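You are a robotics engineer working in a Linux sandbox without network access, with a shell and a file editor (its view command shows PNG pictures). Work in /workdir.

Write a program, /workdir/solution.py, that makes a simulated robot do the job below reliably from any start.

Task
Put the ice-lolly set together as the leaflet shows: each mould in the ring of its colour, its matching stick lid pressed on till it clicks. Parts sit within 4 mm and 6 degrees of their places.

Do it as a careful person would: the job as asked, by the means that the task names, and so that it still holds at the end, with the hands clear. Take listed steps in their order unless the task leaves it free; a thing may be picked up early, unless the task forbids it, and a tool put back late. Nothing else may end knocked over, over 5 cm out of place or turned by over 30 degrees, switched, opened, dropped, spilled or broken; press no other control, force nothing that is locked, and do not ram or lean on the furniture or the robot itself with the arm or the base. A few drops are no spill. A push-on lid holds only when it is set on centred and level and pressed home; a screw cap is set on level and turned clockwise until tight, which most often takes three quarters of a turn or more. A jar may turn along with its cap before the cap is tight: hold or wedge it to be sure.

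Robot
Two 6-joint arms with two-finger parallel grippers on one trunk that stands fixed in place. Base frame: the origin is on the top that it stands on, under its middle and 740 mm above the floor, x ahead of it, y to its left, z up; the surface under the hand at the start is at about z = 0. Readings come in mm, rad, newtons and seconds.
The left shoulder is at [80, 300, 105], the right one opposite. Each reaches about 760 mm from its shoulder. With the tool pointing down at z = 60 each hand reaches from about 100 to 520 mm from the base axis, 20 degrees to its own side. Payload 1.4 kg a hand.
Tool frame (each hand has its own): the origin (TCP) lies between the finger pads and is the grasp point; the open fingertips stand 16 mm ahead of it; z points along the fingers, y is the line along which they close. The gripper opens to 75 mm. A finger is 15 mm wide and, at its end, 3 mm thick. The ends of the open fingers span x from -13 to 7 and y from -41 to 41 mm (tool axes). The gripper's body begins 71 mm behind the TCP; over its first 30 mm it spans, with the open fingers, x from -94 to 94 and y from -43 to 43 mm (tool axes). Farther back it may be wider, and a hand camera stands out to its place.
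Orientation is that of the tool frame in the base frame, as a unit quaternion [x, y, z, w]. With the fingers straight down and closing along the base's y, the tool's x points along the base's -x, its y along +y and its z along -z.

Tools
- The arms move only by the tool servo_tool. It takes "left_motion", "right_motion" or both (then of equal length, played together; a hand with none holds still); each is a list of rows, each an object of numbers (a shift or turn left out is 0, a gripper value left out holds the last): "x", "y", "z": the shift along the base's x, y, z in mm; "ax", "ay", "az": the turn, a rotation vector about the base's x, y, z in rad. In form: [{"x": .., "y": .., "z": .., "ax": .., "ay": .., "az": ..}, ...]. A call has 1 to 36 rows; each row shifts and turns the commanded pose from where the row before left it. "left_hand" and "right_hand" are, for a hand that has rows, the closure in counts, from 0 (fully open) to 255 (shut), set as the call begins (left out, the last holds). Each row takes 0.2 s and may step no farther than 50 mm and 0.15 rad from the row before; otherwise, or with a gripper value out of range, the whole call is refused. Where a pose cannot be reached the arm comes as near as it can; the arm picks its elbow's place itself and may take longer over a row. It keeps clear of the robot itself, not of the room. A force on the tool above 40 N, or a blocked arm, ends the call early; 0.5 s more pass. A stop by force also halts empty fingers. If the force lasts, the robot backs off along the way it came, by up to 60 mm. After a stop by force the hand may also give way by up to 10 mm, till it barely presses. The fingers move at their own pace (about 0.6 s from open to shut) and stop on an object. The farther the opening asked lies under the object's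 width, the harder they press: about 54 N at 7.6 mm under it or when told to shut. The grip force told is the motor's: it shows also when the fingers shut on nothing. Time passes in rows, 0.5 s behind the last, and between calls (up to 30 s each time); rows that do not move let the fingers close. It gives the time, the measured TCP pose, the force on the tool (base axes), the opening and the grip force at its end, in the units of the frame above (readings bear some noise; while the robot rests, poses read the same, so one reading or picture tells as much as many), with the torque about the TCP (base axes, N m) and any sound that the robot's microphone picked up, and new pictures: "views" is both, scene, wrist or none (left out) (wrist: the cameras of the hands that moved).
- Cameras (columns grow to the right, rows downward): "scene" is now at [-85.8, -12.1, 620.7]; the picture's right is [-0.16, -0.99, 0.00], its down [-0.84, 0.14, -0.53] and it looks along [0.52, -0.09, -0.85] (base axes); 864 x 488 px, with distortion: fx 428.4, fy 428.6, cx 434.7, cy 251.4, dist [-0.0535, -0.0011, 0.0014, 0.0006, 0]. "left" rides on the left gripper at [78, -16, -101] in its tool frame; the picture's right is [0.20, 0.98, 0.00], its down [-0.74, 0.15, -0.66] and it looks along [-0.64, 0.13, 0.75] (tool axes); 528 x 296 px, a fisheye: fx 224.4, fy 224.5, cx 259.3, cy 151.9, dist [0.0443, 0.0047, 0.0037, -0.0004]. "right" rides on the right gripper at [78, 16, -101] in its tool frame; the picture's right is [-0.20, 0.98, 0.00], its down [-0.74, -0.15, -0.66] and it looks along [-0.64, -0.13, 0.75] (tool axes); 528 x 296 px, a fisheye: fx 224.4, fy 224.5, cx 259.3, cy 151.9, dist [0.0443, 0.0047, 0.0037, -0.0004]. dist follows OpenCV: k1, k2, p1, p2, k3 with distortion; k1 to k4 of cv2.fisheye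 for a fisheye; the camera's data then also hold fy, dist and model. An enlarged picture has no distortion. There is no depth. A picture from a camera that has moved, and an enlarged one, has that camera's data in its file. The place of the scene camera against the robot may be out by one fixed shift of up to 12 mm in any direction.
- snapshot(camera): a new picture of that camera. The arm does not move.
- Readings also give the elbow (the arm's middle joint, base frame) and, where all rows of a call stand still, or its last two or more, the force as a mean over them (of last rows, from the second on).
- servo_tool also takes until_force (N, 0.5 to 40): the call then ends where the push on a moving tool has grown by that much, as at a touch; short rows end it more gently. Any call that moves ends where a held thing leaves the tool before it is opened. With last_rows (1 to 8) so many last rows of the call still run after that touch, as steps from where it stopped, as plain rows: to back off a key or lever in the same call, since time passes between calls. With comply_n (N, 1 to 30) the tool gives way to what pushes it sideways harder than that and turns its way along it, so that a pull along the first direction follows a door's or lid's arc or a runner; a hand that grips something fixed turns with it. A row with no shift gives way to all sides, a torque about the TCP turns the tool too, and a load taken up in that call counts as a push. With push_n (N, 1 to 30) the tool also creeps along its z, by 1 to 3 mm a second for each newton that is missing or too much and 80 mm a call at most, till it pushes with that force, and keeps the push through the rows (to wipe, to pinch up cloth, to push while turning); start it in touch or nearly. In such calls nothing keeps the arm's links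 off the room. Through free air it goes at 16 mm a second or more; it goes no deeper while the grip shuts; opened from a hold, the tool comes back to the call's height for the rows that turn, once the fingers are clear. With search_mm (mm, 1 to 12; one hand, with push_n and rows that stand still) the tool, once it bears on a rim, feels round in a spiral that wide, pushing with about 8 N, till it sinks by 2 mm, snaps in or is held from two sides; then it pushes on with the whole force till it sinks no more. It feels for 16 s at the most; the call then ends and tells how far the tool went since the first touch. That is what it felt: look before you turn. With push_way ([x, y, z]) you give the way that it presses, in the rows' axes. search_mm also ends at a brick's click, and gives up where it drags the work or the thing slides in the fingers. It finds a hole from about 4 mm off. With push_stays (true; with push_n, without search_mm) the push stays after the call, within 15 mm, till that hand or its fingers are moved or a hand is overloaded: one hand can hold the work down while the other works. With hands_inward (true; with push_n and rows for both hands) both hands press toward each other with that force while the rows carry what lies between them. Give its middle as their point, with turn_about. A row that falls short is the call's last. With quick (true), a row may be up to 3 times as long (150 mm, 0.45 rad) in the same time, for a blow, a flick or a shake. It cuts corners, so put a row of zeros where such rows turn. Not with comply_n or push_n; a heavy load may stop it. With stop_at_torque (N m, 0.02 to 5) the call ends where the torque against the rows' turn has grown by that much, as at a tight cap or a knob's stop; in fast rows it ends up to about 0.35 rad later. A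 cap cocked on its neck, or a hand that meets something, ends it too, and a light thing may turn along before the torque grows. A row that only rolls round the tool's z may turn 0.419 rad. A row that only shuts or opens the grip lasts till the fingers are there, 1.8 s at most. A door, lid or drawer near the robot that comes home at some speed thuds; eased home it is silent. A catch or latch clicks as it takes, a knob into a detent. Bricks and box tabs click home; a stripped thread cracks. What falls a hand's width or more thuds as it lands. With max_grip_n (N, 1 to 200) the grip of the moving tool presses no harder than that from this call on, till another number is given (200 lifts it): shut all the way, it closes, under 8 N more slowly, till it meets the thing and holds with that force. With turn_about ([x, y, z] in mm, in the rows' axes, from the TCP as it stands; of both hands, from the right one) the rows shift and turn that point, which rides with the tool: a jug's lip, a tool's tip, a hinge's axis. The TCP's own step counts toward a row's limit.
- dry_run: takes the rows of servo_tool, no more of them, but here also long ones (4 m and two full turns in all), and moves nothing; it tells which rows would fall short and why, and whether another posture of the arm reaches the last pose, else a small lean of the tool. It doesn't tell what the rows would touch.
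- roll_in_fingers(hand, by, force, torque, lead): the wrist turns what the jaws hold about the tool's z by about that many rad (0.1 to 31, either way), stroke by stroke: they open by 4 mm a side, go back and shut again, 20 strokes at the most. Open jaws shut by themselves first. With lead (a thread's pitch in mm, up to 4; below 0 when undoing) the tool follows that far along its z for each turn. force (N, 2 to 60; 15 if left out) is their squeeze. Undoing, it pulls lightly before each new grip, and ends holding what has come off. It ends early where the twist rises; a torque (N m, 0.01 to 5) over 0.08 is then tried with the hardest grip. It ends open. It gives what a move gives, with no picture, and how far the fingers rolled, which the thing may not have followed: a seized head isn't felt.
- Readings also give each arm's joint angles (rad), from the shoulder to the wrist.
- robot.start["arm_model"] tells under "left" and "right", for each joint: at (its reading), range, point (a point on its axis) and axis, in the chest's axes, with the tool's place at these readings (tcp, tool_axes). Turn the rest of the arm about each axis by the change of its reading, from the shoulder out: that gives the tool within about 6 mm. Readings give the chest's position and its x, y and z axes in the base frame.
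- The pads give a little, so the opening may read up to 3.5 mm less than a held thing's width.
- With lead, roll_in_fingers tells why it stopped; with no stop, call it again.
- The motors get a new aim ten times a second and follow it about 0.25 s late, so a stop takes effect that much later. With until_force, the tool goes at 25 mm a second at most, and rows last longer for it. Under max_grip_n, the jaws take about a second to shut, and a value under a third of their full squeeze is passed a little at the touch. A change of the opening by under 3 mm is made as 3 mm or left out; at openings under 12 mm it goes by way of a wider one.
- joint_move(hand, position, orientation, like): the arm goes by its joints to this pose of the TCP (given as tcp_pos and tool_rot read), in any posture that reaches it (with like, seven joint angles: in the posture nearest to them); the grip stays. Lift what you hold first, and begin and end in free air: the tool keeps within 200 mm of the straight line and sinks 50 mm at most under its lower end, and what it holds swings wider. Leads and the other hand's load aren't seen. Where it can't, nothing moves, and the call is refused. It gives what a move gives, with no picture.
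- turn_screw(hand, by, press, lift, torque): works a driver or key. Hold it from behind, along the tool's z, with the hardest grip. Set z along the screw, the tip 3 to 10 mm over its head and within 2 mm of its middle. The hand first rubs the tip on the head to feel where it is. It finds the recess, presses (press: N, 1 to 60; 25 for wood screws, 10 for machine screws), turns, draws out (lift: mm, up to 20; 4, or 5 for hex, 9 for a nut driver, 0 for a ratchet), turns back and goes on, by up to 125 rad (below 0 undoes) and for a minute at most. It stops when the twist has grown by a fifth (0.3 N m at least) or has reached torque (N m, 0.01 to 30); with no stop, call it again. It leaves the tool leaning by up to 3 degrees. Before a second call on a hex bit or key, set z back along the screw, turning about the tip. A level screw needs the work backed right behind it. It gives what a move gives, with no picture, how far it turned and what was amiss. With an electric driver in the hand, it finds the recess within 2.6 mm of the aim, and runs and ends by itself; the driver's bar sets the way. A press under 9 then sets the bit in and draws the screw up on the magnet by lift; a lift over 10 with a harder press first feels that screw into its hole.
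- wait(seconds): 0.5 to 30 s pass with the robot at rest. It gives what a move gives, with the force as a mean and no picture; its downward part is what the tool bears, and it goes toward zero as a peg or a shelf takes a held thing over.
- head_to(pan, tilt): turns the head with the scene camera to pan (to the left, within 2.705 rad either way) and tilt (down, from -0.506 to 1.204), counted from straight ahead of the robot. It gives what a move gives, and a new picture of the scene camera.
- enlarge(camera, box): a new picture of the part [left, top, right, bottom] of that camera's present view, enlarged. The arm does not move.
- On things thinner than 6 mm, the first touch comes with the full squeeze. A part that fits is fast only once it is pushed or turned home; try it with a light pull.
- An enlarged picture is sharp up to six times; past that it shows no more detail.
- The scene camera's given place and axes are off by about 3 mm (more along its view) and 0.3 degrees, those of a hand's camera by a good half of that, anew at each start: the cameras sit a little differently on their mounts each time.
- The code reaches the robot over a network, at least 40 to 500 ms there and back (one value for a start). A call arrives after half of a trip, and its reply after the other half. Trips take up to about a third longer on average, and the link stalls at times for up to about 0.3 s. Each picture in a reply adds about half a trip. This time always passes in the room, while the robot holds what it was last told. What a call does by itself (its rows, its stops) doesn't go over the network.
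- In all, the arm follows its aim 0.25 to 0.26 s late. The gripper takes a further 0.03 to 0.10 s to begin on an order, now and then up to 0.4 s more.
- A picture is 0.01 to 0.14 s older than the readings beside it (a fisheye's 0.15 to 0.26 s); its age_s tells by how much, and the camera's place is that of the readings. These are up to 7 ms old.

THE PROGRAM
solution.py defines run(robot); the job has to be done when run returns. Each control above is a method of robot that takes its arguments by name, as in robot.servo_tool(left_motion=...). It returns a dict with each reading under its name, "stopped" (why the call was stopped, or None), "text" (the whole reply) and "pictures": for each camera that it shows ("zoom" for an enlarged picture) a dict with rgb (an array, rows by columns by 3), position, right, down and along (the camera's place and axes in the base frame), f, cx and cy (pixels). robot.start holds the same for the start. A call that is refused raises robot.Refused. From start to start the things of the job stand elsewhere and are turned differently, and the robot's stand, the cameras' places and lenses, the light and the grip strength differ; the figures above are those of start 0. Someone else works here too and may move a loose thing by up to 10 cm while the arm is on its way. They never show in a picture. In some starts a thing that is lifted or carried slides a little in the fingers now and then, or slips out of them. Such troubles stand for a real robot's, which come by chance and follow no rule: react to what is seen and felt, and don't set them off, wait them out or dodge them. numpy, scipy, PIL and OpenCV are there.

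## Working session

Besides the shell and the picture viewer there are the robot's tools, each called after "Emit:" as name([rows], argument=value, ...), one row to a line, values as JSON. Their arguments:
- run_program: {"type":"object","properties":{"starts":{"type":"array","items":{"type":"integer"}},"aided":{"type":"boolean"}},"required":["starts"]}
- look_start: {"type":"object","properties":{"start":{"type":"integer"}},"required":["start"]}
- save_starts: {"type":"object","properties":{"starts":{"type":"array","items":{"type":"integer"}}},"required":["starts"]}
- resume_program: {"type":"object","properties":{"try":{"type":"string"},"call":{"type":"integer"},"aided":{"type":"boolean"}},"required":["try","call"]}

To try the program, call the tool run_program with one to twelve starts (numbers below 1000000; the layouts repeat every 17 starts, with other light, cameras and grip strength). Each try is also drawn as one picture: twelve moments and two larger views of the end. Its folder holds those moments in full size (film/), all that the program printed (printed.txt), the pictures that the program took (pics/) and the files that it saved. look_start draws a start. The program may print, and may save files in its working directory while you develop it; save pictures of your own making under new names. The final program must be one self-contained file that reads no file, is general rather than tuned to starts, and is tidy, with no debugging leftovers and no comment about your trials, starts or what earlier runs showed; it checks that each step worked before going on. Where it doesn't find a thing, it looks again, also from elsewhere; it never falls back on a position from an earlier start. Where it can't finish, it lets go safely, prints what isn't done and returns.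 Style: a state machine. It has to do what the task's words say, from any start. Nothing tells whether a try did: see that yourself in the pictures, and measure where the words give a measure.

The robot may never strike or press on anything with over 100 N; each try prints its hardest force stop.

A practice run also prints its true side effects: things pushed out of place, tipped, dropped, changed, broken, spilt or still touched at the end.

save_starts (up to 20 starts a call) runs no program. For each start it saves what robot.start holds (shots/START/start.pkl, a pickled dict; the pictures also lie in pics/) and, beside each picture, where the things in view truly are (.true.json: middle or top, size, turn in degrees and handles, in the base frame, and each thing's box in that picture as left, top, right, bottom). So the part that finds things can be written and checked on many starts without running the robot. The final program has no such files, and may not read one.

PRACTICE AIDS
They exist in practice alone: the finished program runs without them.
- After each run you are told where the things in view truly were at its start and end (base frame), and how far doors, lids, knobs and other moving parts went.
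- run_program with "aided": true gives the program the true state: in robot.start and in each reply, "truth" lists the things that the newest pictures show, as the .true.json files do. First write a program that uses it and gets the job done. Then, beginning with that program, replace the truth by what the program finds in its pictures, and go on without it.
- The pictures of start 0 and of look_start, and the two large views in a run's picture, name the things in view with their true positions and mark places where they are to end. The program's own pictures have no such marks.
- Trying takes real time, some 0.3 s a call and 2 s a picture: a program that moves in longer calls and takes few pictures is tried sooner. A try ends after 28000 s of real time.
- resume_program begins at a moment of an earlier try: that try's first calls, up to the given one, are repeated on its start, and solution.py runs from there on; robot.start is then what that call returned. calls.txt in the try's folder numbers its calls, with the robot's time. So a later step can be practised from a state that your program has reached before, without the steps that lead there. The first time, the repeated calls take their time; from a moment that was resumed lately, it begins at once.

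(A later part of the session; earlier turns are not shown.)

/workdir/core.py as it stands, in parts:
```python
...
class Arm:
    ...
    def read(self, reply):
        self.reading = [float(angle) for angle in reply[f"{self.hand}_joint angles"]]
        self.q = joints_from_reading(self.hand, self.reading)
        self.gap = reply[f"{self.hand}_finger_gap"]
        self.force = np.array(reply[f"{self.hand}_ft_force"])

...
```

```bash
cd /workdir && cat src/p3_vision.py
```

```text
# ---------------------------------------------------------------------------
# Pictures
# ---------------------------------------------------------------------------

# Lowest and highest hue after white balance, and the least saturation at each. Pale orange is redder than wood.
HUES = {"red": ((-14, 11), (0.45, 0.45)), "orange": ((14, 21, 25, 34), (0.36, 0.36, 0.58, 0.58)),
        "yellow": ((37, 64), (0.48, 0.48)), "green": ((85, 142), (0.36, 0.36)), "blue": ((207, 234), (0.42, 0.42)),
        "purple": ((250, 300), (0.36, 0.36)), "teal": ((150, 206), (0.13, 0.13))}

# Shading makes a coloured edge look this many pixels too far in.
EDGE_SHADE = 0.25


def white_of(rgb):
    """The colour of the table top, which is the brightest large thing in view."""
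    image = cv2.blur(rgb, (5, 5)).reshape(-1, 3).astype(float)
    grey = image.mean(1)
    low, high = np.percentile(grey, [85, 98])
    return np.median(image[(grey >= low) & (grey <= high)], axis=0)


def camera_pose(picture):
    T = np.eye(4)
    u, _, vt = np.linalg.svd(np.stack([picture["right"], picture["down"], picture["along"]], 1))
    T[:3, :3], T[:3, 3] = u @ vt, picture["position"]
    return T


class View:
    """A white-balanced picture with its camera's lens and pose."""

    def __init__(self, picture, white, T):
        self.T = T
        self.image = picture["rgb"].astype(np.float32) / np.float32(white)
        self.size = np.array(self.image.shape[1::-1])
        self.focal = np.array([picture["f"], picture.get("fy", picture["f"])], float)
        self.centre = np.array([picture["cx"], picture["cy"]], float) - 0.5
        self.model = picture.get("model")
        self.dist = np.asarray(picture.get("dist", ()), float)
        self.hsv = cv2.cvtColor(cv2.GaussianBlur(self.image, (0, 0), 0.9), cv2.COLOR_RGB2HSV)
        self.masks, self.edges = {}, {}

    def stretched(self, frame, factor):
        """The same picture as one of a world that is stretched along a frame's y axis."""
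        view = copy(self)
        view.T = frame @ np.diag((1, factor, 1, 1)) @ inv(frame) @ self.T
        return view

    def project(self, points):
        x, y, z = np.moveaxis(apply(np.linalg.inv(self.T), points), -1, 0)
        k = self.dist
        if self.model == "fisheye":
            r = np.hypot(x, y) + 1e-9
            t = np.minimum(np.arctan2(r, z), 1.7)
            scale = t * (1 + k[0] * t ** 2 + k[1] * t ** 4 + k[2] * t ** 6 + k[3] * t ** 8) / r
            x, y = x * scale, y * scale
        else:
            x, y = x / np.maximum(z, 1.0), y / np.maximum(z, 1.0)
            if self.model:
                r = np.minimum(x * x + y * y, 3.0)
                scale = 1 + k[0] * r + k[1] * r ** 2 + k[4] * r ** 3
                x, y = (x * scale + 2 * k[2] * x * y + k[3] * (r + 2 * x * x),
                        y * scale + k[2] * (r + 2 * y * y) + 2 * k[3] * x * y)
        return np.stack([x, y], -1) * self.focal + self.centre

    def rays(self, pixels):
        xy = (np.asarray(pixels, float).reshape(-1, 2) - self.centre) / self.focal
        k = self.dist
        if self.model == "fisheye":
            seen = t = norm(xy) + 1e-9
            for _ in range(8):
                t = seen / (1 + k[0] * t ** 2 + k[1] * t ** 4 + k[2] * t ** 6 + k[3] * t ** 8)
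            local = np.c_[xy * (np.sin(t) / seen)[:, None], np.cos(t)]
        else:
            if self.model:
                xy = cv2.undistortPoints(xy[:, None], np.eye(3), k)[:, 0]
            local = np.c_[xy, np.ones(len(xy))]
        return unit(local @ self.T[:3, :3].T)

    def on_level(self, pixels, z):
        """Where the pixels' rays meet the level plane at height z."""
        d = self.rays(pixels)
        return self.T[:3, 3] + d * ((z - self.T[2, 3]) / np.minimum(d[:, 2], -0.02))[:, None]

    def shows(self, pixels, border=3):
        inside = np.all((pixels >= border) & (pixels <= self.size - 1 - border), axis=-1)
        if self.model == "fisheye":
            inside &= norm(pixels - self.centre) < 250
        return inside

    def sample(self, image, pixels):
        """The image's values at any array of pixels. OpenCV takes them in rows of a limited length."""
        shape = np.shape(pixels)[:-1]
        count = int(np.prod(shape))
        rows = np.resize(np.float32(pixels), (1 + count // 256, 256, 2))
        values = cv2.remap(image, rows, None, cv2.INTER_LINEAR, borderMode=cv2.BORDER_REPLICATE)
        return values.reshape((-1,) + image.shape[2:])[:count].reshape(shape + image.shape[2:])

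    def mask(self, colour):
        if colour not in self.masks:
            h, s, v = np.moveaxis(self.hsv, -1, 0)
            found = (s > np.interp((h + 20) % 360 - 20, *HUES[colour], np.inf, np.inf)) & (s * v > 0.03)
            found = cv2.medianBlur(found.astype(np.uint8), 3)
            self.masks[colour] = cv2.morphologyEx(found, cv2.MORPH_CLOSE, np.ones((3, 3), np.uint8))
        return self.masks[colour]

    def silhouette(self, members):
        """A mask of the members' silhouette, cut to its bounds, and the pixel of its first corner."""
        hulls = [np.clip(self.project(corners), -3e3, 6e3) for _, shape, T in members for corners in shape.corners(T, 24)]
        low, high = (np.clip(f(np.vstack(hulls), 0) + d, 0, self.size).astype(int) for f, d in ((np.min, -1), (np.max, 2)))
        image = np.zeros(np.maximum(high - low, 1)[::-1], np.uint8)
        for hull in hulls if np.all(high > low) else ():
            cv2.fillConvexPoly(image, cv2.convexHull(np.round((hull - low) * 8).astype(np.int32)), 1, shift=3)
        return image, low

    def covered(self, members, grow=0):
        """A mask of the whole picture that marks the members and some pixels round them."""
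        image = np.zeros(self.image.shape[:2], np.uint8)
        if members:
            patch, low = self.silhouette(members)
            rows, columns = np.nonzero(patch)
            image[rows + low[1], columns + low[0]] = 1
        return cv2.dilate(image, np.ones((2 * grow + 1,) * 2, np.uint8))

    def outline(self, colour):
        """Rays along the edges of a colour."""
        if colour not in self.edges:
            self.edges[colour] = self.edge(colour)
        return self.grazing(*self.edges[colour])

    def edge(self, colour):
        """Points along the edges of a colour, placed to a fraction of a pixel, their normals, and which border a hole.

        A glossy part pales toward its rim, so the edge is the sharpest step at or a little outside the mask.
        """
        contours, nesting = cv2.findContours(self.mask(colour), cv2.RETR_CCOMP, cv2.CHAIN_APPROX_NONE)
        rows = [np.zeros((0, 6))]
        for k, contour in enumerate(contours):
            c, hole = contour[:, 0].astype(float), nesting[0, k, 3] >= 0
            if len(c) >= (60 if hole else 14):
                along = sum(np.roll(c, -n, 0) - np.roll(c, n, 0) for n in range(1, 5 + len(c) // 150))
                reach = 4 + (colour != "teal") * min(0.04 * np.sqrt(cv2.contourArea(contour)), 12)
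                rows.append(np.c_[c, unit(np.c_[-along[:, 1], along[:, 0]]), np.tile((reach, hole), (len(c), 1))])
        rows = np.vstack(rows)
        rows = rows[self.shows(rows[:, :2])][::8 if colour == "teal" else 2]
        points, normals, reach, inner = rows[:, :2], rows[:, 2:4], rows[:, 4], rows[:, 5] > 0
        if len(rows) == 0:
            return points, normals, inner
        steps = np.arange(-3.5, reach.max() + 0.01, 0.25)
        strip = self.sample(self.image, points[:, None] + np.minimum(steps, reach[:, None])[..., None] * normals[:, None])
        chroma = strip - 0.7 * strip.mean(-1, keepdims=True)
        level = np.einsum("nkc,nc->nk", chroma, unit(chroma[:, 2:7].mean(1) - chroma[:, -7:-2].mean(1)))
        fall = level[:, :-4] - level[:, 4:]
        near_peak = np.abs(steps[2:-2] - steps[2:-2][fall.argmax(1)][:, None]) <= 1.5
        weight = near_peak * np.maximum(fall - 0.5 * fall.max(1, keepdims=True), 0) + 1e-9
        return points + (weight @ steps[2:-2] / weight.sum(1) + EDGE_SHADE)[:, None] * normals, normals, inner

    def grazing(self, points, normals, inner=False):
        rays = outward = np.zeros((0, 3))
        if len(points):
            rays = self.rays(points)
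            outward = self.rays(points + normals) - rays
        return Outline(np.tile(self.T[:3, 3], (len(rays), 1)), rays, unit(outward), norm(outward), np.resize(inner, len(rays)))


class Outline:
    """Rays that graze a thing: origin, direction, outward normal, the angle of one pixel, and if it borders a hole."""

    def __init__(self, *columns):
        self.origin, self.ray, self.outward, self.pixel, self.inner = self.columns = columns

    def __len__(self):
        return len(self.ray)

    def __getitem__(self, index):
        return Outline(*(column[index] for column in self.columns))


# ---------------------------------------------------------------------------
# Fitting shapes to outlines
# ---------------------------------------------------------------------------

def body_gaps(body, T, outlines):
    """ray_gap for a rigid group of (colour, shape, pose) members, with each ray's noise and agreement."""
    out = []
    for colour, outline in outlines.items():
        members = [shape.ray_gap(T @ local, outline) for c, shape, local in body if c == colour and len(outline)]
        if members:
            gap, normal, point = (np.array(x) for x in zip(*members))
            pick = gap.argmin(0), np.arange(len(outline))
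            gap, normal, point = gap[pick], normal[pick], point[pick]
            noise = np.hypot(0.35 * outline.pixel * norm(point - outline.origin), 0.08)
            out.append((gap, normal, point, noise, np.sum(normal * outline.outward, 1)))
    if not out:
        return np.zeros(0), np.zeros((0, 3)), np.zeros((0, 3)), np.zeros(0), np.zeros(0)
    return [np.concatenate(x) for x in zip(*out)]


class Fit:
    """A fitted pose, with the rays that agree with it and its uncertainty (shift, turn)."""

    def __init__(self, T, gap, noise, good, information):
        self.T, self.gap, self.noise, self.good, self.information = T, gap, noise, good, information
        self.count = int(good.sum())
        self.share = self.count / max(len(good), 1)

    def doubt(self):
        return np.sqrt(np.diag(np.linalg.inv(self.information)))


def fit_body(body, T, outlines, slack, scales=(12, 8, 5, 3, 2, 1.2, 0.7, 0.4, 0.3, 0.3)):
    """Moves a body until its silhouette meets the outlines.

    slack is how far it may be expected to move: three shifts of its origin and three turns.
    """
    prior, stiffness = T, np.diag(1 / np.square(slack))
    for scale in scales:
        gap, normal, point, noise, agreement = body_gaps(body, T, outlines)
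        width = np.maximum(scale, 2.5 * noise)
        weight = (agreement > (0.3 if scale > 4 else 0.8)) / (1 + (gap / width) ** 2) ** 2
        weight = weight / np.maximum(2.5 * noise, 0.3 * scale) ** 2
        J = np.c_[normal, np.cross(point - T[:3, 3], normal)]
        information = J.T @ (weight[:, None] * J) + stiffness
        strayed = step_between(prior, T)
        step = np.linalg.solve(information, J.T @ (weight * gap) - stiffness @ strayed)
        T = stepped(T, step * min(1.0, 0.35 / (norm(step[3:]) + 1e-9)))
    gap, _, _, noise, agreement = body_gaps(body, T, outlines)
    return Fit(T, gap, noise, (np.abs(gap) < np.maximum(3 * noise, 0.5)) & (agreement > 0.8), information)


def outlines_near(members, view, reach, rivals=(), floor=-np.inf):
    """The outlines above floor that pass within reach (mm) of members of their colour and are not a rival's."""
    outlines = {}
    for colour in {colour for colour, _, _ in members if colour in HUES}:
        outline = view.outline(colour)
        if len(outline):
            gap, _, point, _, agreement = body_gaps(members, HERE, {colour: outline})
            near = (gap < reach) & (point[:, 2] > floor) & (~outline.inner | (gap > -6) & (agreement > 0.7))
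            for c, shape, T in rivals:
                if c == colour:
                    near &= np.abs(shape.ray_gap(T, outline)[0]) > np.minimum(np.abs(gap), 2.5)
            outlines[colour] = outline[np.flatnonzero(near)[::max(1, near.sum() // 150)]]
    return outlines


def members_of(things, *without):
    return [member for thing in things if thing not in without for member in thing.placed()]


def fit_thing(thing, view, slack, reach=15.0, among=(), floor=-np.inf, pivot=0.0):
    """Fits a thing near its present pose. Its slack counts from the point at height pivot on its axis."""
    scales = [scale for scale in (20, 12, 8, 5, 3, 2, 1.2, 0.7, 0.4, 0.3, 0.3) if scale < reach]
    outlines = outlines_near(thing.placed(), view, reach, members_of(among, thing), floor)
    fit = fit_body(thing.placed(pose(-pivot * EZ)), thing.T @ pose(pivot * EZ), outlines, slack, scales)
    fit.T = fit.T @ pose(-pivot * EZ)
    return fit


def stitch(tiles):
    """Joins enlarged pictures of one camera pose into one large pinhole picture."""
    f = float(np.median([tile["f"] for tile in tiles]))
    corners = np.array([(np.array(corner) - (t["cx"], t["cy"])) * f / t["f"]
                        for t in tiles for corner in ((0, 0), t["rgb"].shape[1::-1])])
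    centre = -corners.min(0)
    size = tuple(int(n) for n in corners.max(0) + centre)
    rgb = np.zeros(size[::-1] + (3,), np.uint8)
    for tile in tiles:
        scale = f / tile["f"]
        offset = centre - 0.5 - scale * (np.array([tile["cx"], tile["cy"]]) - 0.5)
        M = np.array([[scale, 0, offset[0]], [0, scale, offset[1]]])
        cv2.warpAffine(tile["rgb"], M, size, rgb, cv2.INTER_LINEAR, cv2.BORDER_TRANSPARENT)
    return dict(tiles[0], rgb=rgb, f=f, cx=centre[0], cy=centre[1])
```

```bash
cd /workdir && cat src/p4_finding.py; awk 'length>120' core.py | wc -l; awk 'length>130' core.py | wc -l
```

```text
# ---------------------------------------------------------------------------
# Finding the furniture, the stand and the plate in a picture of the whole table
# ---------------------------------------------------------------------------

ON_TABLE = (8, 8, 0.01, 1e-5, 1e-5, 0.1)


def dots(start, end, spacing=12.0):
    return np.linspace(start, end, 2 + int(norm(np.subtract(end, start)) / spacing))


def border(box, grow, spacing=20.0):
    """Points round the upper face of a box, that far outside its edge."""
    (a, b, _), (c, d, z) = box.low - grow, box.high + (grow, grow, 0)
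    corners = [(a, b, z), (c, b, z), (c, d, z), (a, d, z)]
    return np.vstack([dots(corners[k - 1], corners[k], spacing) for k in range(4)])


def search_level(view, feature, wanted, unwanted, centre, spans, steps):
    """The level pose at which a feature image is highest on some points and lowest on others."""
    probes = np.vstack([wanted, unwanted])
    weights = np.r_[np.full(len(wanted), 1 / len(wanted)), np.full(len(unwanted), -1 / len(unwanted))]
    feature = cv2.GaussianBlur(feature.astype(np.float32), (0, 0), 1.5)
    steps = np.array(steps, float)
    for _ in range(4):
        xs, ys, yaws = (c + np.arange(-s, s + 1e-6, d) for c, s, d in zip(centre, spans, steps))
        grid = np.array(list(product(xs, ys, [0.0])))
        scores = np.array([view.sample(feature, view.project(grid[:, None] + apply(spin(2, yaw), probes))) @ weights
                           for yaw in yaws])
        k, n = np.unravel_index(scores.argmax(), scores.shape)
        centre, spans, steps = (grid[n, 0], grid[n, 1], yaws[k]), 1.5 * steps * (np.array(spans) > 0), steps / 2
    return flat_pose(centre[0], centre[1], 0, centre[2]), float(scores.max())


def find_table(view):
    """The table's corner between the two walls."""
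    bare = (view.hsv[..., 1] < 0.08) & (view.hsv[..., 2] > 0.3)
    inside, outside = ([*dots((-g, g, 0), (-g, 1100, 0), 40), *dots((-g, g, 0), (-500, g, 0), 25)] for g in (9, -9))
    return Thing("table", search_level(view, bare, inside, outside, (780, -700, 0), (160, 260, 0), (10, 10, 1))[0])


def find_leaflet(view):
    """The leaflet, by the lines between its panels."""
    grey = view.image.mean(-1)
    lines = cv2.morphologyEx(cv2.GaussianBlur(grey, (0, 0), 1), cv2.MORPH_BLACKHAT, np.ones((9, 9)))
    lines = cv2.dilate(np.clip(lines / (grey + 0.1), 0, 0.1) * 10, np.ones((3, 3)))
    tilt = MODELS["leaflet"][0][2]

    def grid(shift):
        upright = [dots((0, y + shift, 10), (0, y + shift, 200), 24) for y in np.linspace(-203, 203, 5)]
        level = [dots((0, -200, z + shift), (0, 200, z + shift), 24) for z in (8, 136)]
        return apply(tilt, np.vstack(upright + level))

    T, _ = search_level(view, lines, grid(0), grid(9), (590, -30, 0), (110, 260, rad(12)), (5, 5, rad(2)))
    panels_off = [(*apply(T, y * EY)[:2], yaw_of(T)) for y in np.linspace(-203, 203, 5)]
    T, score = max((search_level(view, lines, grid(0), grid(9), centre, (24, 12, rad(6)), (2, 2, rad(0.75)))
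                    for centre in panels_off), key=lambda result: result[1])
    return Thing("leaflet", T) if score > 0.15 else None


def find_basket(view):
    """The washing basket, roughly by the cloth in it and then by its bright rim."""
    cloth = blobs(view.mask("teal") * (view.hsv[..., 1] > 0.5), (view.focal[0] / 25) ** 2)
    if not cloth:
        return None
    points = view.on_level(cloth[0][::20], 90)
    centre = (np.median(points[:, 0]) + 20, np.percentile(points[:, 1], 1) + 70, 0)
    grey = np.minimum(view.image.min(-1), 1.2)
    ridges = np.minimum(cv2.morphologyEx(cv2.GaussianBlur(grey, (0, 0), 1), cv2.MORPH_TOPHAT, np.ones((15, 15))), 0.12)

    def rim(grow):
        points = border(MODELS["basket"][0][1], grow, 10.0) - 2 * EZ
        return points[np.any(np.abs(points[:, :2]) < (125, 45), axis=1)]

    return Thing("basket", search_level(view, ridges, rim(-4), rim(3), centre, (90, 30, rad(15)), (3, 3, rad(1.5)))[0])


def find_rack(view, kind, side):
    thing = Thing(kind, HERE)
    board, roof = thing.members[0][1], thing.members[1][1]
    centre = (360, side * 290, 0)
    eye = view.T[:3, 3] - centre
    inside = np.vstack([border(board, -8), border(roof, -8)])
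    outside = np.vstack([border(board, 14) - (0, 0, 8), border(roof, 14)])
    beside = np.all([np.isinf(box.ray_hit(HERE, eye, unit(outside - eye))) for _, box, _ in thing.members], 0)
    thing.T, score = search_level(view, view.mask("teal") * (view.hsv[..., 1] < 0.5), inside, outside[beside],
                                  centre, (140, 260, rad(36)), (14, 14, rad(6)))
    thing.T = fit_thing(thing, view, ON_TABLE, 10).T
    return thing if score > 0.3 else None


def levelling(view, racks):
    """The small move of the camera that puts the racks on the table top; rounded edges make them look 1 mm lower."""
    if not racks:
        return HERE
    feet = np.array([fit_thing(rack, view, (10, 10, 15, 0.003, 0.003, 0.05), 10).T[:3, 3] for rack in racks])
    middle = feet.mean(0)
    across = feet[:, 1] - middle[1]
    slope = across @ feet[:, 2] / (across @ across + 200.0 ** 2)
    return shifted(turned(HERE, -slope * EX, middle), -(middle[2] + 1) * EZ)


def centring(view):
    """The small move of the camera that puts the arms' dark foot plates where they stand."""
    def rim(grow):
        points = np.vstack([apply(T, border(foot, grow, 8.0)) for _, foot, T in MODELS["robot"][1:]])
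        return points[np.abs(points[:, 1]) < 255]

    dark = np.clip(0.8 - view.hsv[..., 2], 0, 0.4)
    return inv(search_level(view, dark, rim(-1.5), rim(1.5), (0, 0, 0), (22, 22, rad(0.8)), (2, 2, rad(0.4)))[0])


def steel_outline(view, T):
    """The stand's edge against the table, looked for near where the pose puts it."""
    hull = cv2.convexHull(np.float32(view.project(MODELS["stand"][0][1].corners(T)[0])))[:, 0].astype(float)
    sides = [(dots(a, b, 6)[2:-2], unit(b - a)) for a, b in zip(hull, np.roll(hull, -1, 0))]
    points = np.vstack([p for p, _ in sides])
    normals = np.vstack([np.tile((d[1], -d[0]), (len(p), 1)) for p, d in sides])
    steps = np.arange(-12, 16, 0.5)
    pixels = points[:, None] + steps[:, None] * normals[:, None]
    grey, saturation = view.sample(view.image, pixels).mean(-1), view.sample(view.hsv, pixels)[..., 1]
    beyond = np.min([np.roll(grey, -k, 1) for k in range(3, 13)], 0)
    rise = (beyond - np.roll(grey, 3, 1))[:, 3:-13]
    rows, at = np.arange(len(points)), rise.argmax(1) + 3
    window = at[:, None] + np.arange(-3, 6)
    near = grey[rows[:, None], window]
    share = np.clip((near - near[:, :1]) / (near[:, -1:] - near[:, :1] + 1e-6), 0, 1)
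    points = points + (steps[window[:, -1]] - 0.5 * (share.sum(1) - 0.5))[:, None] * normals
    good = (rise.max(1) > 0.1) & (saturation[rows, at + 8] < 0.1) & (saturation[rows, at - 3] < 0.3) & view.shows(points)
    return view.grazing(points[good], normals[good])


def pin_contrast(view, T, x, radius):
    """How sharply the sides and the top of a pin of that radius show at that end of the stand."""
    top = apply(T, (x, 0, PIN_TOP))
    toward = unit((top - view.T[:3, 3]) * (1, 1, 0))
    turns = np.r_[np.full(6, -np.pi / 2), np.linspace(-1.2, 1.2, 6), np.full(6, np.pi / 2)]
    outward = np.cos(turns)[:, None] * toward + np.sin(turns)[:, None] * np.cross(EZ, toward)
    drop = np.r_[np.linspace(13, 3, 6), np.full(6, 2.0), np.linspace(3, 13, 6)]
    best = 0.0
    for shift in product(np.arange(-1.5, 1.6, 0.5), repeat=2):
        rims = top + (*shift, 0) - drop[:, None] * EZ + np.multiply.outer((radius - 0.8, radius + 0.8), outward)
        inner, outer = view.sample(view.image, view.project(rims)).mean(-1)
        best = max(best, float(np.mean(np.sqrt(np.abs(np.log((inner + 0.02) / (outer + 0.02)))))))
    return best


def fit_stand(view, T):
    for scales in ((6, 4, 2, 1), (1, 0.7, 0.5)):
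        fit = fit_body(MODELS["stand"][:1], T, {"steel": steel_outline(view, T)}, ON_TABLE, scales)
        T = fit.T
    return fit


def thick_pin_lead(view, T):
    """Positive if the thick pin is at the +x end of the pose."""
    return sum(np.sign(x) * (pin_contrast(view, T, x, PIN_RADII[1]) - pin_contrast(view, T, x, PIN_RADII[0]))
               for x in (-PIN_X, PIN_X))


def find_stand(view):
    _, saturation, value = np.moveaxis(view.hsv, -1, 0)
    dark = np.clip(0.95 - value, 0, 0.45) * (saturation < 0.25) * (1 - view.mask("teal")) * (value > 0.15)
    base = MODELS["stand"][0][1]
    T, _ = search_level(view, dark, np.vstack([border(base, -9), border(base, -40)]), border(base, 12),
                        (330, -50, 0), (150, 280, rad(90)), (14, 14, rad(7.5)))
    fit = fit_stand(view, T)
    if fit.count < 50:
        return None
    return Thing("stand", fit.T if thick_pin_lead(view, fit.T) > 0 else fit.T @ spin(2, np.pi))


def blobs(mask, least):
    """The pixels (column, row) of each connected patch of a mask, the largest first."""
    _, labels, stats, _ = cv2.connectedComponentsWithStats(mask)
    return [np.argwhere(labels[top:top + height, left:left + width] == k)[:, ::-1] + (left, top)
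            for k, (left, top, width, height, area) in sorted(enumerate(stats), key=lambda item: -item[1][4])
            if k and area >= least]


def find_plate(view):
    """The plate, by the pair of coloured patches that best explains its other rings."""
    turns = np.linspace(0, 2 * np.pi, 12, endpoint=False)
    band = 23 * np.c_[np.cos(turns), np.sin(turns), 0 * turns]
    middles = {colour: [(p.min(0) + p.max(0)) / 2 for p in blobs(view.mask(colour), (view.focal[0] / 70) ** 2)[:4]]
               for colour in COLOURS}
    best, most = None, 0.0
    for (first, second), z in product(combinations(COLOURS, 2), (12, PLATE_TOP)):
        step = np.subtract(RINGS[second], RINGS[first])
        for pixels in product(middles[first], middles[second]):
            a, b = view.on_level(pixels, z)
            if abs(norm(b - a) / norm(step) - 1) < 0.12:
                T = pose((a + b) / 2, EZ * (np.arctan2(*(b - a)[1::-1]) - np.arctan2(*step[::-1])))
                T = T @ pose((*-np.add(RINGS[first], RINGS[second]) / 2, 0))
                seen = sum(view.sample(view.mask(colour), view.project(apply(T, band + (*xy, 0)))[None]).mean()
                           for colour, xy in RINGS.items())
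                if seen > most:
                    best, most = T, seen
    if most < 2.0:
        return None
    plate = Thing("plate", best)
    plate.T = fit_thing(plate, view, (15, 15, 25, 0.15, 0.15, 0.15)).T
    return plate


# ---------------------------------------------------------------------------
# Finding moulds and lids
# ---------------------------------------------------------------------------

AT_REST = (12, 12, 0.7, 0.012, 0.012, 0.3)
LEANING = (8, 8, 3, 0.25, 0.25, 0.25)
NEARBY = (4, 4, 3, 0.04, 0.04, 0.12)


def surfaces(things):
    """The level faces that something can lie on."""
    return [(shape, T) for thing in things if thing.kind in ("table", "mould rack", "lid rack", "stand", "plate")
            for _, shape, T in thing.placed() if isinstance(shape, Box) and min(shape.half[:2]) > 50]


def resting_pose(kind, tilt, yaw):
    """A part's pose on a level face at z = 0, with its middle over the origin."""
    part = Thing(kind, spin(2, yaw) @ spin(1, rad(tilt)))
    return shifted(part.T, -np.r_[part.middle()[:2], part.shape.lowest(part.T)[2]])


RESTING = {kind: [resting_pose(kind, tilt, yaw) for tilt in tilts
                  for yaw in (np.arange(20) * np.pi / 10 if tilt % 180 else [0.0])]
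           for kind, tilts in (("mould", (0, 73, 86.3, 180)), ("lid", (71, 112.4, 127)))}
SKINS = {kind: shape.skin(4.0) for kind, shape in SHAPES.items() if kind in KINDS}


def alike(A, B, distance, angle):
    """Whether two poses of a round part are nearly the same."""
    return norm(A[:3, 3] - B[:3, 3]) < distance and angle_between(A[:3, 2], B[:3, 2]) < angle


class Sight:
    """A view with what is known to stand in it, to tell where a part should show and does not."""

    STRIDE = 4

    def __init__(self, view, things, halo=2):
        self.view, self.things = view, things
        grid = np.stack(np.meshgrid(*(np.arange(0, n, self.STRIDE) for n in view.size)), -1)
        rays = view.rays(grid)
        boxes = [(shape, T) for thing in things if thing.kind not in ("table", "robot")
                 for _, shape, T in thing.placed() if isinstance(shape, Box) and apply(T, shape.high)[2] > 20]
        depth = np.min([np.full(len(rays), 1e4)] + [box.ray_hit(T, view.T[:3, 3], rays) for box, T in boxes], 0)
        self.depth = cv2.erode(np.float32(depth.reshape(grid.shape[:2])), np.ones((2, 2)))
        self.furniture = Obstacles([member for thing in things if not thing.shape for member in thing.placed()])
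        coloured = np.any([view.mask(colour) for colour in COLOURS], 0)
        hiding = coloured | (view.hsv[..., 2] < 0.3) & (view.mask("teal") == 0)
        self.bare = 1 - cv2.dilate(hiding.astype(np.uint8), np.ones((2 * halo + 1,) * 2))

    def missing(self, points, pixels):
        """Which points ought to be in plain sight where there is only background."""
        view = self.view
        free = view.sample(self.depth, pixels / self.STRIDE) + 3 > norm(points - view.T[:3, 3])
        return free & view.shows(pixels) & (view.sample(self.bare, pixels) > 0)

    def unexplained(self, colour, slack=3.0):
        """The patches of a colour over the table that lie farther than slack (mm) from all known things."""
        view = self.view
        known = [member for thing in self.things for member in thing.placed() if member[0] == colour]
        mask = view.mask(colour) * (1 - view.covered(known, 1 + int(slack * view.focal[0] / view.T[2, 3] / 1.4)))
        paper = view.covered([member for thing in self.things if thing.kind == "leaflet" for member in thing.placed()])
        _, labels = cv2.connectedComponents(mask)
        rows, columns = np.nonzero(mask * (1 - paper))
        wanted = np.zeros(labels.max() + 1, np.uint8)
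        if len(rows):
            top, T = surfaces(thing for thing in self.things if thing.kind == "table")[0]
            over_table = top.distance(apply(inv(T), view.on_level(np.c_[columns, rows], -15))) < -12
            wanted[labels[rows[over_table], columns[over_table]]] = 1
        return cv2.morphologyEx(wanted[labels], cv2.MORPH_OPEN, np.ones((2, 2)))

    def agreement(self, part, mask):
        """How many pixels of the part show in the mask, and how many should but do not."""
        view = self.view
        patch, low = view.silhouette(part.placed())
        pixels = np.argwhere(patch)[::3, ::-1] + low
        if len(pixels) == 0:
            return 0.0, 0.0
        points = view.T[:3, 3] + (norm(part.middle() - view.T[:3, 3]) + 5) * view.rays(pixels)
        return 3.0 * mask[pixels[:, 1], pixels[:, 0]].sum(), 3.0 * self.missing(points[None], pixels[None]).sum()

    def confirms(self, thing):
        """Whether nothing in the view speaks against a thing being where it is believed to be."""
        if thing.shape:
            shown, missing = self.agreement(thing, self.view.mask(thing.colour))
            return missing <= 0.2 * shown + 0.1 * self.view.silhouette(thing.placed())[0].sum()
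        if thing.kind == "plate":
            fit = fit_thing(thing, self.view, NEARBY, 8, self.things)
        elif thing.kind.endswith("rack"):
            fit = fit_thing(thing, self.view, ON_TABLE, 10)
        elif thing.kind == "stand" and not any(other.seated for other in self.things):
            fit = fit_stand(self.view, thing.T)
        else:
            return True
        distance, angle = apart(fit.T, thing.T)
        return fit.count > 20 and fit.share > 0.35 and distance < 4 and angle < 0.04

    def unrest(self, part):
        """How far a part is sunk into the furniture or, if it lies on its side, how far its rim floats."""
        skin = SKINS[part.kind]
        gaps = self.furniture.clearance(apply(part.T, skin)[:, None], 0.0, 10.0)
        floating = gaps[np.hypot(skin[:, 0], skin[:, 1]) > 20].min() if abs(part.T[2, 2]) < 0.9 else 0.0
        return max(-gaps.min(), 0.6 * floating)

    def guesses(self, kind, patch, mask, count):
        """Distinct resting poses that put the most of a part on a patch and the least on background."""
        view, shape = self.view, SHAPES[kind]
        eye, ray = view.T[:3, 3], view.rays(patch.mean(0))[0]
        across = axial_pose(eye, ray)[:3, :2]
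        cells = np.stack(np.meshgrid(*[np.arange(-52, 53) * 2.0] * 2), -1) @ across.T
        ranked = []
        for face, T in surfaces(self.things):
            level = apply(T, face.high * EZ)[2] + 22
            centre = view.on_level(patch.mean(0), level)[0]
            if level > eye[2] - 20 or face.distance(apply(inv(T), centre - 22 * EZ)) > 50:
                continue
            pixels = view.project(centre + cells)
            feature = np.float32(view.sample(mask, pixels) - 0.8 * self.missing(centre + cells, pixels))
            for rest in RESTING[kind]:
                rest = shifted(rest, centre - 22 * EZ)
                stamp = np.zeros((61, 61), np.float32)
                for corners in shape.corners(rest, 12):
                    flat = (corners - eye) @ across / ((corners - eye) @ ray)[:, None] * norm(centre - eye)
                    cv2.fillConvexPoly(stamp, cv2.convexHull(np.int32(flat * 4 + 240)), 1.0, shift=3)
                _, score, _, (column, row) = cv2.minMaxLoc(cv2.matchTemplate(feature, stamp, cv2.TM_CCORR))
                place = view.on_level(pixels[row + 30, column + 30], level)[0]
                if np.all(np.abs(apply(inv(T), place) - face.middle)[:2] < face.half[:2] + 10):
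                    ranked.append((score / norm(centre - eye) ** 2 * (1 if rest[2, 2] < 0.99 else 1.1), shifted(rest, place - centre)))
        chosen = []
        for _, T in sorted(ranked, key=lambda item: -item[0]):
            if len(chosen) < count and not any(alike(T, C, 9, 0.6) for C in chosen) and self.unrest(Thing(kind, T)) < 3.2:
                chosen.append(T)
        if kind == "lid":
            seats = [t.T @ pose((x, y, LID_RACK_TOP)) for t in self.things if t.kind == "lid rack" for x, y, _ in LID_HOLES]
            seats += [t.T for t in self.things if t.kind == "mould"]
            chosen += [T for T in seats if norm(np.cross(T[:3, 3] - eye, ray)) < 30]
        return chosen

    def locate(self, kind, colour, mask):
        """The best explanation of some of the mask by a part, at rest or leaning on something, and its merit (mm2)."""
        results = [(0.0, None, 0.0)]
        for patch in blobs(mask, 30)[:4]:
            for T in self.guesses(kind, patch, mask, 6):
                for slack, weight in ((AT_REST, 1.0), (LEANING, 0.85)):
                    part = Thing(kind, T, colour)
                    fit = fit_thing(part, self.view, slack, 12, self.things)
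                    T = part.T = fit.T
                    shown, missing = self.agreement(part, mask)
                    merit = weight * (shown - 2 * missing) * (0.3 + 0.7 * fit.share) / max(1, self.unrest(part) - 1.5)
                    results.append((merit, part, shown))
                    if fit.share > 0.85 or merit < 0.2 * max(result[0] for result in results):
                        break
        merit, part, shown = max(results, key=lambda result: result[0])
        if part:
            rival = max(m for m, other, _ in results if other is None or not alike(other.T, part.T, 14, 0.35))
            pixel = (norm(part.middle() - self.view.T[:3, 3]) / self.view.focal[0]) ** 2
            part.sure = shown * pixel > 700 and merit > max(1.1 * rival, 0.55 * shown)
            merit *= pixel
        return part, merit

    def find_parts(self, colour, kinds):
        """Those of a colour's missing parts that the view shows."""
        mask, found, kinds = self.unexplained(colour), [], list(kinds)
        while kinds:
            part, merit = max((self.locate(kind, colour, mask) for kind in kinds), key=lambda result: result[1])
            if merit < 25:
                break
            found.append(part)
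            kinds.remove(part.kind)
            mask = mask * (1 - self.view.covered(part.placed(), 3))
        return found
33
6
```

```bash
cd /workdir && cat build.sh; cat src/p0*.py 2>/dev/null; head -20 core.py; for f in src/p?_*.py; do awk -v f=$f 'length>120{print f":"NR": "$0}' $f; done; python3 - <<'P'
import ast,re
src=open('/workdir/core.py').read(); t=ast.parse(src)
names=set()
for n in ast.walk(t):
    if isinstance(n,(ast.FunctionDef,ast.ClassDef)): names.add(n.name)
    if isinstance(n,ast.Name) and isinstance(n.ctx,ast.Store): names.add(n.id)
    if isinstance(n,ast.Attribute) and isinstance(n.ctx,ast.Store): names.add(n.attr)
    if isinstance(n,ast.alias): names.add(n.asname or n.name)
    if isinstance(n,ast.arg): names.add(n.arg)
loads={n.id for n in ast.walk(t) if isinstance(n,ast.Name) and isinstance(n.ctx,ast.Load)}|{n.attr for n in ast.walk(t) if isinstance(n,ast.Attribute) and isinstance(n.ctx,ast.Load)}
print('unused',sorted(names-loads))
for f in ast.walk(t):
    if isinstance(f,ast.FunctionDef):
        st={n.id for n in ast.walk(f) if isinstance(n,ast.Name) and isinstance(n.ctx,ast.Store)}|{a.arg for a in f.args.args}
        ld={n.id for n in ast.walk(f) if isinstance(n,ast.Name) and isinstance(n.ctx,ast.Load)}
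        u=st-ld-{'_','self'}
        if u: print(f.name,u)
P
```

```text
#!/bin/bash
cd /workdir; cat src/p?_*.py > core.py
from copy import copy
from itertools import combinations, islice, product

import cv2
import numpy as np
from scipy.optimize import least_squares
from scipy.sparse.csgraph import dijkstra
from scipy.spatial.transform import Rotation

# ---------------------------------------------------------------------------
# Rigid transforms (4 x 4 matrices, mm and rad)
# ---------------------------------------------------------------------------

EX, EY, EZ = np.eye(3)
rad = np.radians


def unit(v):
    v = np.asarray(v, float)
    return v / (np.linalg.norm(v, axis=-1, keepdims=True) + 1e-12)
src/p3_vision.py:111:         hulls = [np.clip(self.project(corners), -3e3, 6e3) for _, shape, T in members for corners in shape.corners(T, 24)]
src/p3_vision.py:112:         low, high = (np.clip(f(np.vstack(hulls), 0) + d, 0, self.size).astype(int) for f, d in ((np.min, -1), (np.max, 2)))
src/p3_vision.py:152:         strip = self.sample(self.image, points[:, None] + np.minimum(steps, reach[:, None])[..., None] * normals[:, None])
src/p3_vision.py:165:         return Outline(np.tile(self.T[:3, 3], (len(rays), 1)), rays, unit(outward), norm(outward), np.resize(inner, len(rays)))
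src/p4_finding.py:131:     good = (rise.max(1) > 0.1) & (saturation[rows, at + 8] < 0.1) & (saturation[rows, at - 3] < 0.3) & view.shows(points)
src/p4_finding.py:335:                     ranked.append((score / norm(centre - eye) ** 2 * (1 if rest[2, 2] < 0.99 else 1.1), shifted(rest, place - centre)))
src/p4_finding.py:338:             if len(chosen) < count and not any(alike(T, C, 9, 0.6) for C in chosen) and self.unrest(Thing(kind, T)) < 3.2:
src/p4_finding.py:341:             seats = [t.T @ pose((x, y, LID_RACK_TOP)) for t in self.things if t.kind == "lid rack" for x, y, _ in LID_HOLES]
src/p5_arm.py:42:                     + [corner for side in (-1, 1) for corner in ((-90, side * 26, -62, 6, side), (-90, side * 42, -82, 4, 0))]
src/p5_arm.py:139:             effort = np.maximum(norm(np.diff(fine[:, :3, 3], axis=0)) / 44, norm(rotvec(fine[1:] @ inv(fine[:-1]))) / 0.135)
src/p5_arm.py:227:         return View(picture, self.white, self.tool() @ self.mount_fix() @ inv(forward(self.hand, self.q)) @ camera_pose(picture))
src/p6_planning.py:141:     rows = [(spin(2, flip) @ pose(height * EZ) @ spin(1, np.pi - lean) @ pose(-depth * EZ), width, risk + (depth / 13) ** 2)
src/p6_planning.py:145:     gaps = [body.clearance(apply(poses, arm.gripper_points(widths + spare)), arm.gripper[:, 3], 5.0) for spare in (4, SPARE_OPENING)]
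src/p6_planning.py:215:             self.stances[grip, side] = Stance(self.space, self.part, self.T, self.tools[grip, side], width, width + SPARE_OPENING)
src/p6_planning.py:236:         ways += [[up * EZ, 3 * EZ + d * way, 18 * EZ + d * way] for up in (3, 0) for d in (25, 40, 60, 90) for way in level]
src/p6_planning.py:240:         ways += [[up * EZ, up * EZ + d * way, up * EZ + d * way + 25 * back] for up in (4, 0) for d in (30, 60) for way in level]
src/p6_planning.py:301:     return [(risk, space, tool, width, opening) for risk, tool, opening in improved(rate, limits, (2, 0.1, 0.2, 0.1, 2, 3))]
src/p6_planning.py:342:         totals = [start.risks.min(1) + end.risks.min(1) + start.grips.risks + extra(start.grips) for start, end in zip(starts, ends)]
src/p6_planning.py:402:         return sum(2.0 * (norm(tools[..., :3, :] @ (0, 0, -60, 1) - apply(tool, -60 * EZ)) < 25) for tool in self.failed)
src/p6_planning.py:429:                    for space, stretch in choices if stretch[2] < 40 for risk, *how in strokes(space, part, way, *stretch[:3])]
src/p6_planning.py:472:                 put = self.stance_for(arm, part, hold, width, shifted(T, height * EZ), GOOD_RISK if height < 10 else WORST_RISK)
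src/p6_planning.py:474:                     onward = best_move(self.places(part, T), ends, lambda grips: seating_risks(part.kind, grips), DEAD_END_RISK)
src/p6_planning.py:475:                     risk = height / 4 + (onward.risk if onward else DEAD_END_RISK + min(self.pick_risk(part, T=T), WORST_RISK))
src/p7_job.py:77:         plate_T = plate.T if kind != "plate" and plate and plate.seated else self.known("stand").T @ pose(PLATE_TOP * EZ)
src/p7_job.py:122:         """Takes a hand to a new posture from which it sees the most of the points. Tells which hand and which points."""
src/p7_job.py:159:         return self.scene_view(stitch([self.robot.enlarge(camera="scene", box=box)["pictures"]["zoom"] for box in boxes]))
src/p7_job.py:168:         if thing.shape and plate and plate.seated and np.all(np.abs(apply(inv(plate.T), thing.middle())[:2]) < (110, 70)):
src/p7_job.py:257:         certain = [find_leaflet(view), find_basket(view), *(find_rack(view, *rack) for rack in RACKS), self.holding() and self.part]
src/p7_job.py:346:                 arm.postures.append(q[np.argmax(np.minimum(seen.sum(1), 5) * np.minimum(novelty, 1.5 if arm.postures else 0.1))])
src/p7_job.py:427:                 if self.crowds_set(part, 5) or self.planner.pick_risk(part, built) > self.planner.pick_risk(part) + 2 * REGRIP_RISK:
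src/p7_job.py:428:                     if self.adopt(part, lambda seat: self.planner.aside(part, seat, built) or self.planner.extricate(part, DEAD_END_RISK)):
src/p7_job.py:447:         return part.shape and Obstacles(base).clearance(part.middle()[None] * (1, 1, 0) + 8 * EZ, 0.0, distance) < distance
src/p7_job.py:535:         self.to_seat, self.put = False, self.planner.set_down(self.arm, self.part, self.hold, self.take.width, self.seat)
unused ['_', '__bool__', '__getitem__', '__init__', '__len__', 'wrap']
corners {'count'}
```

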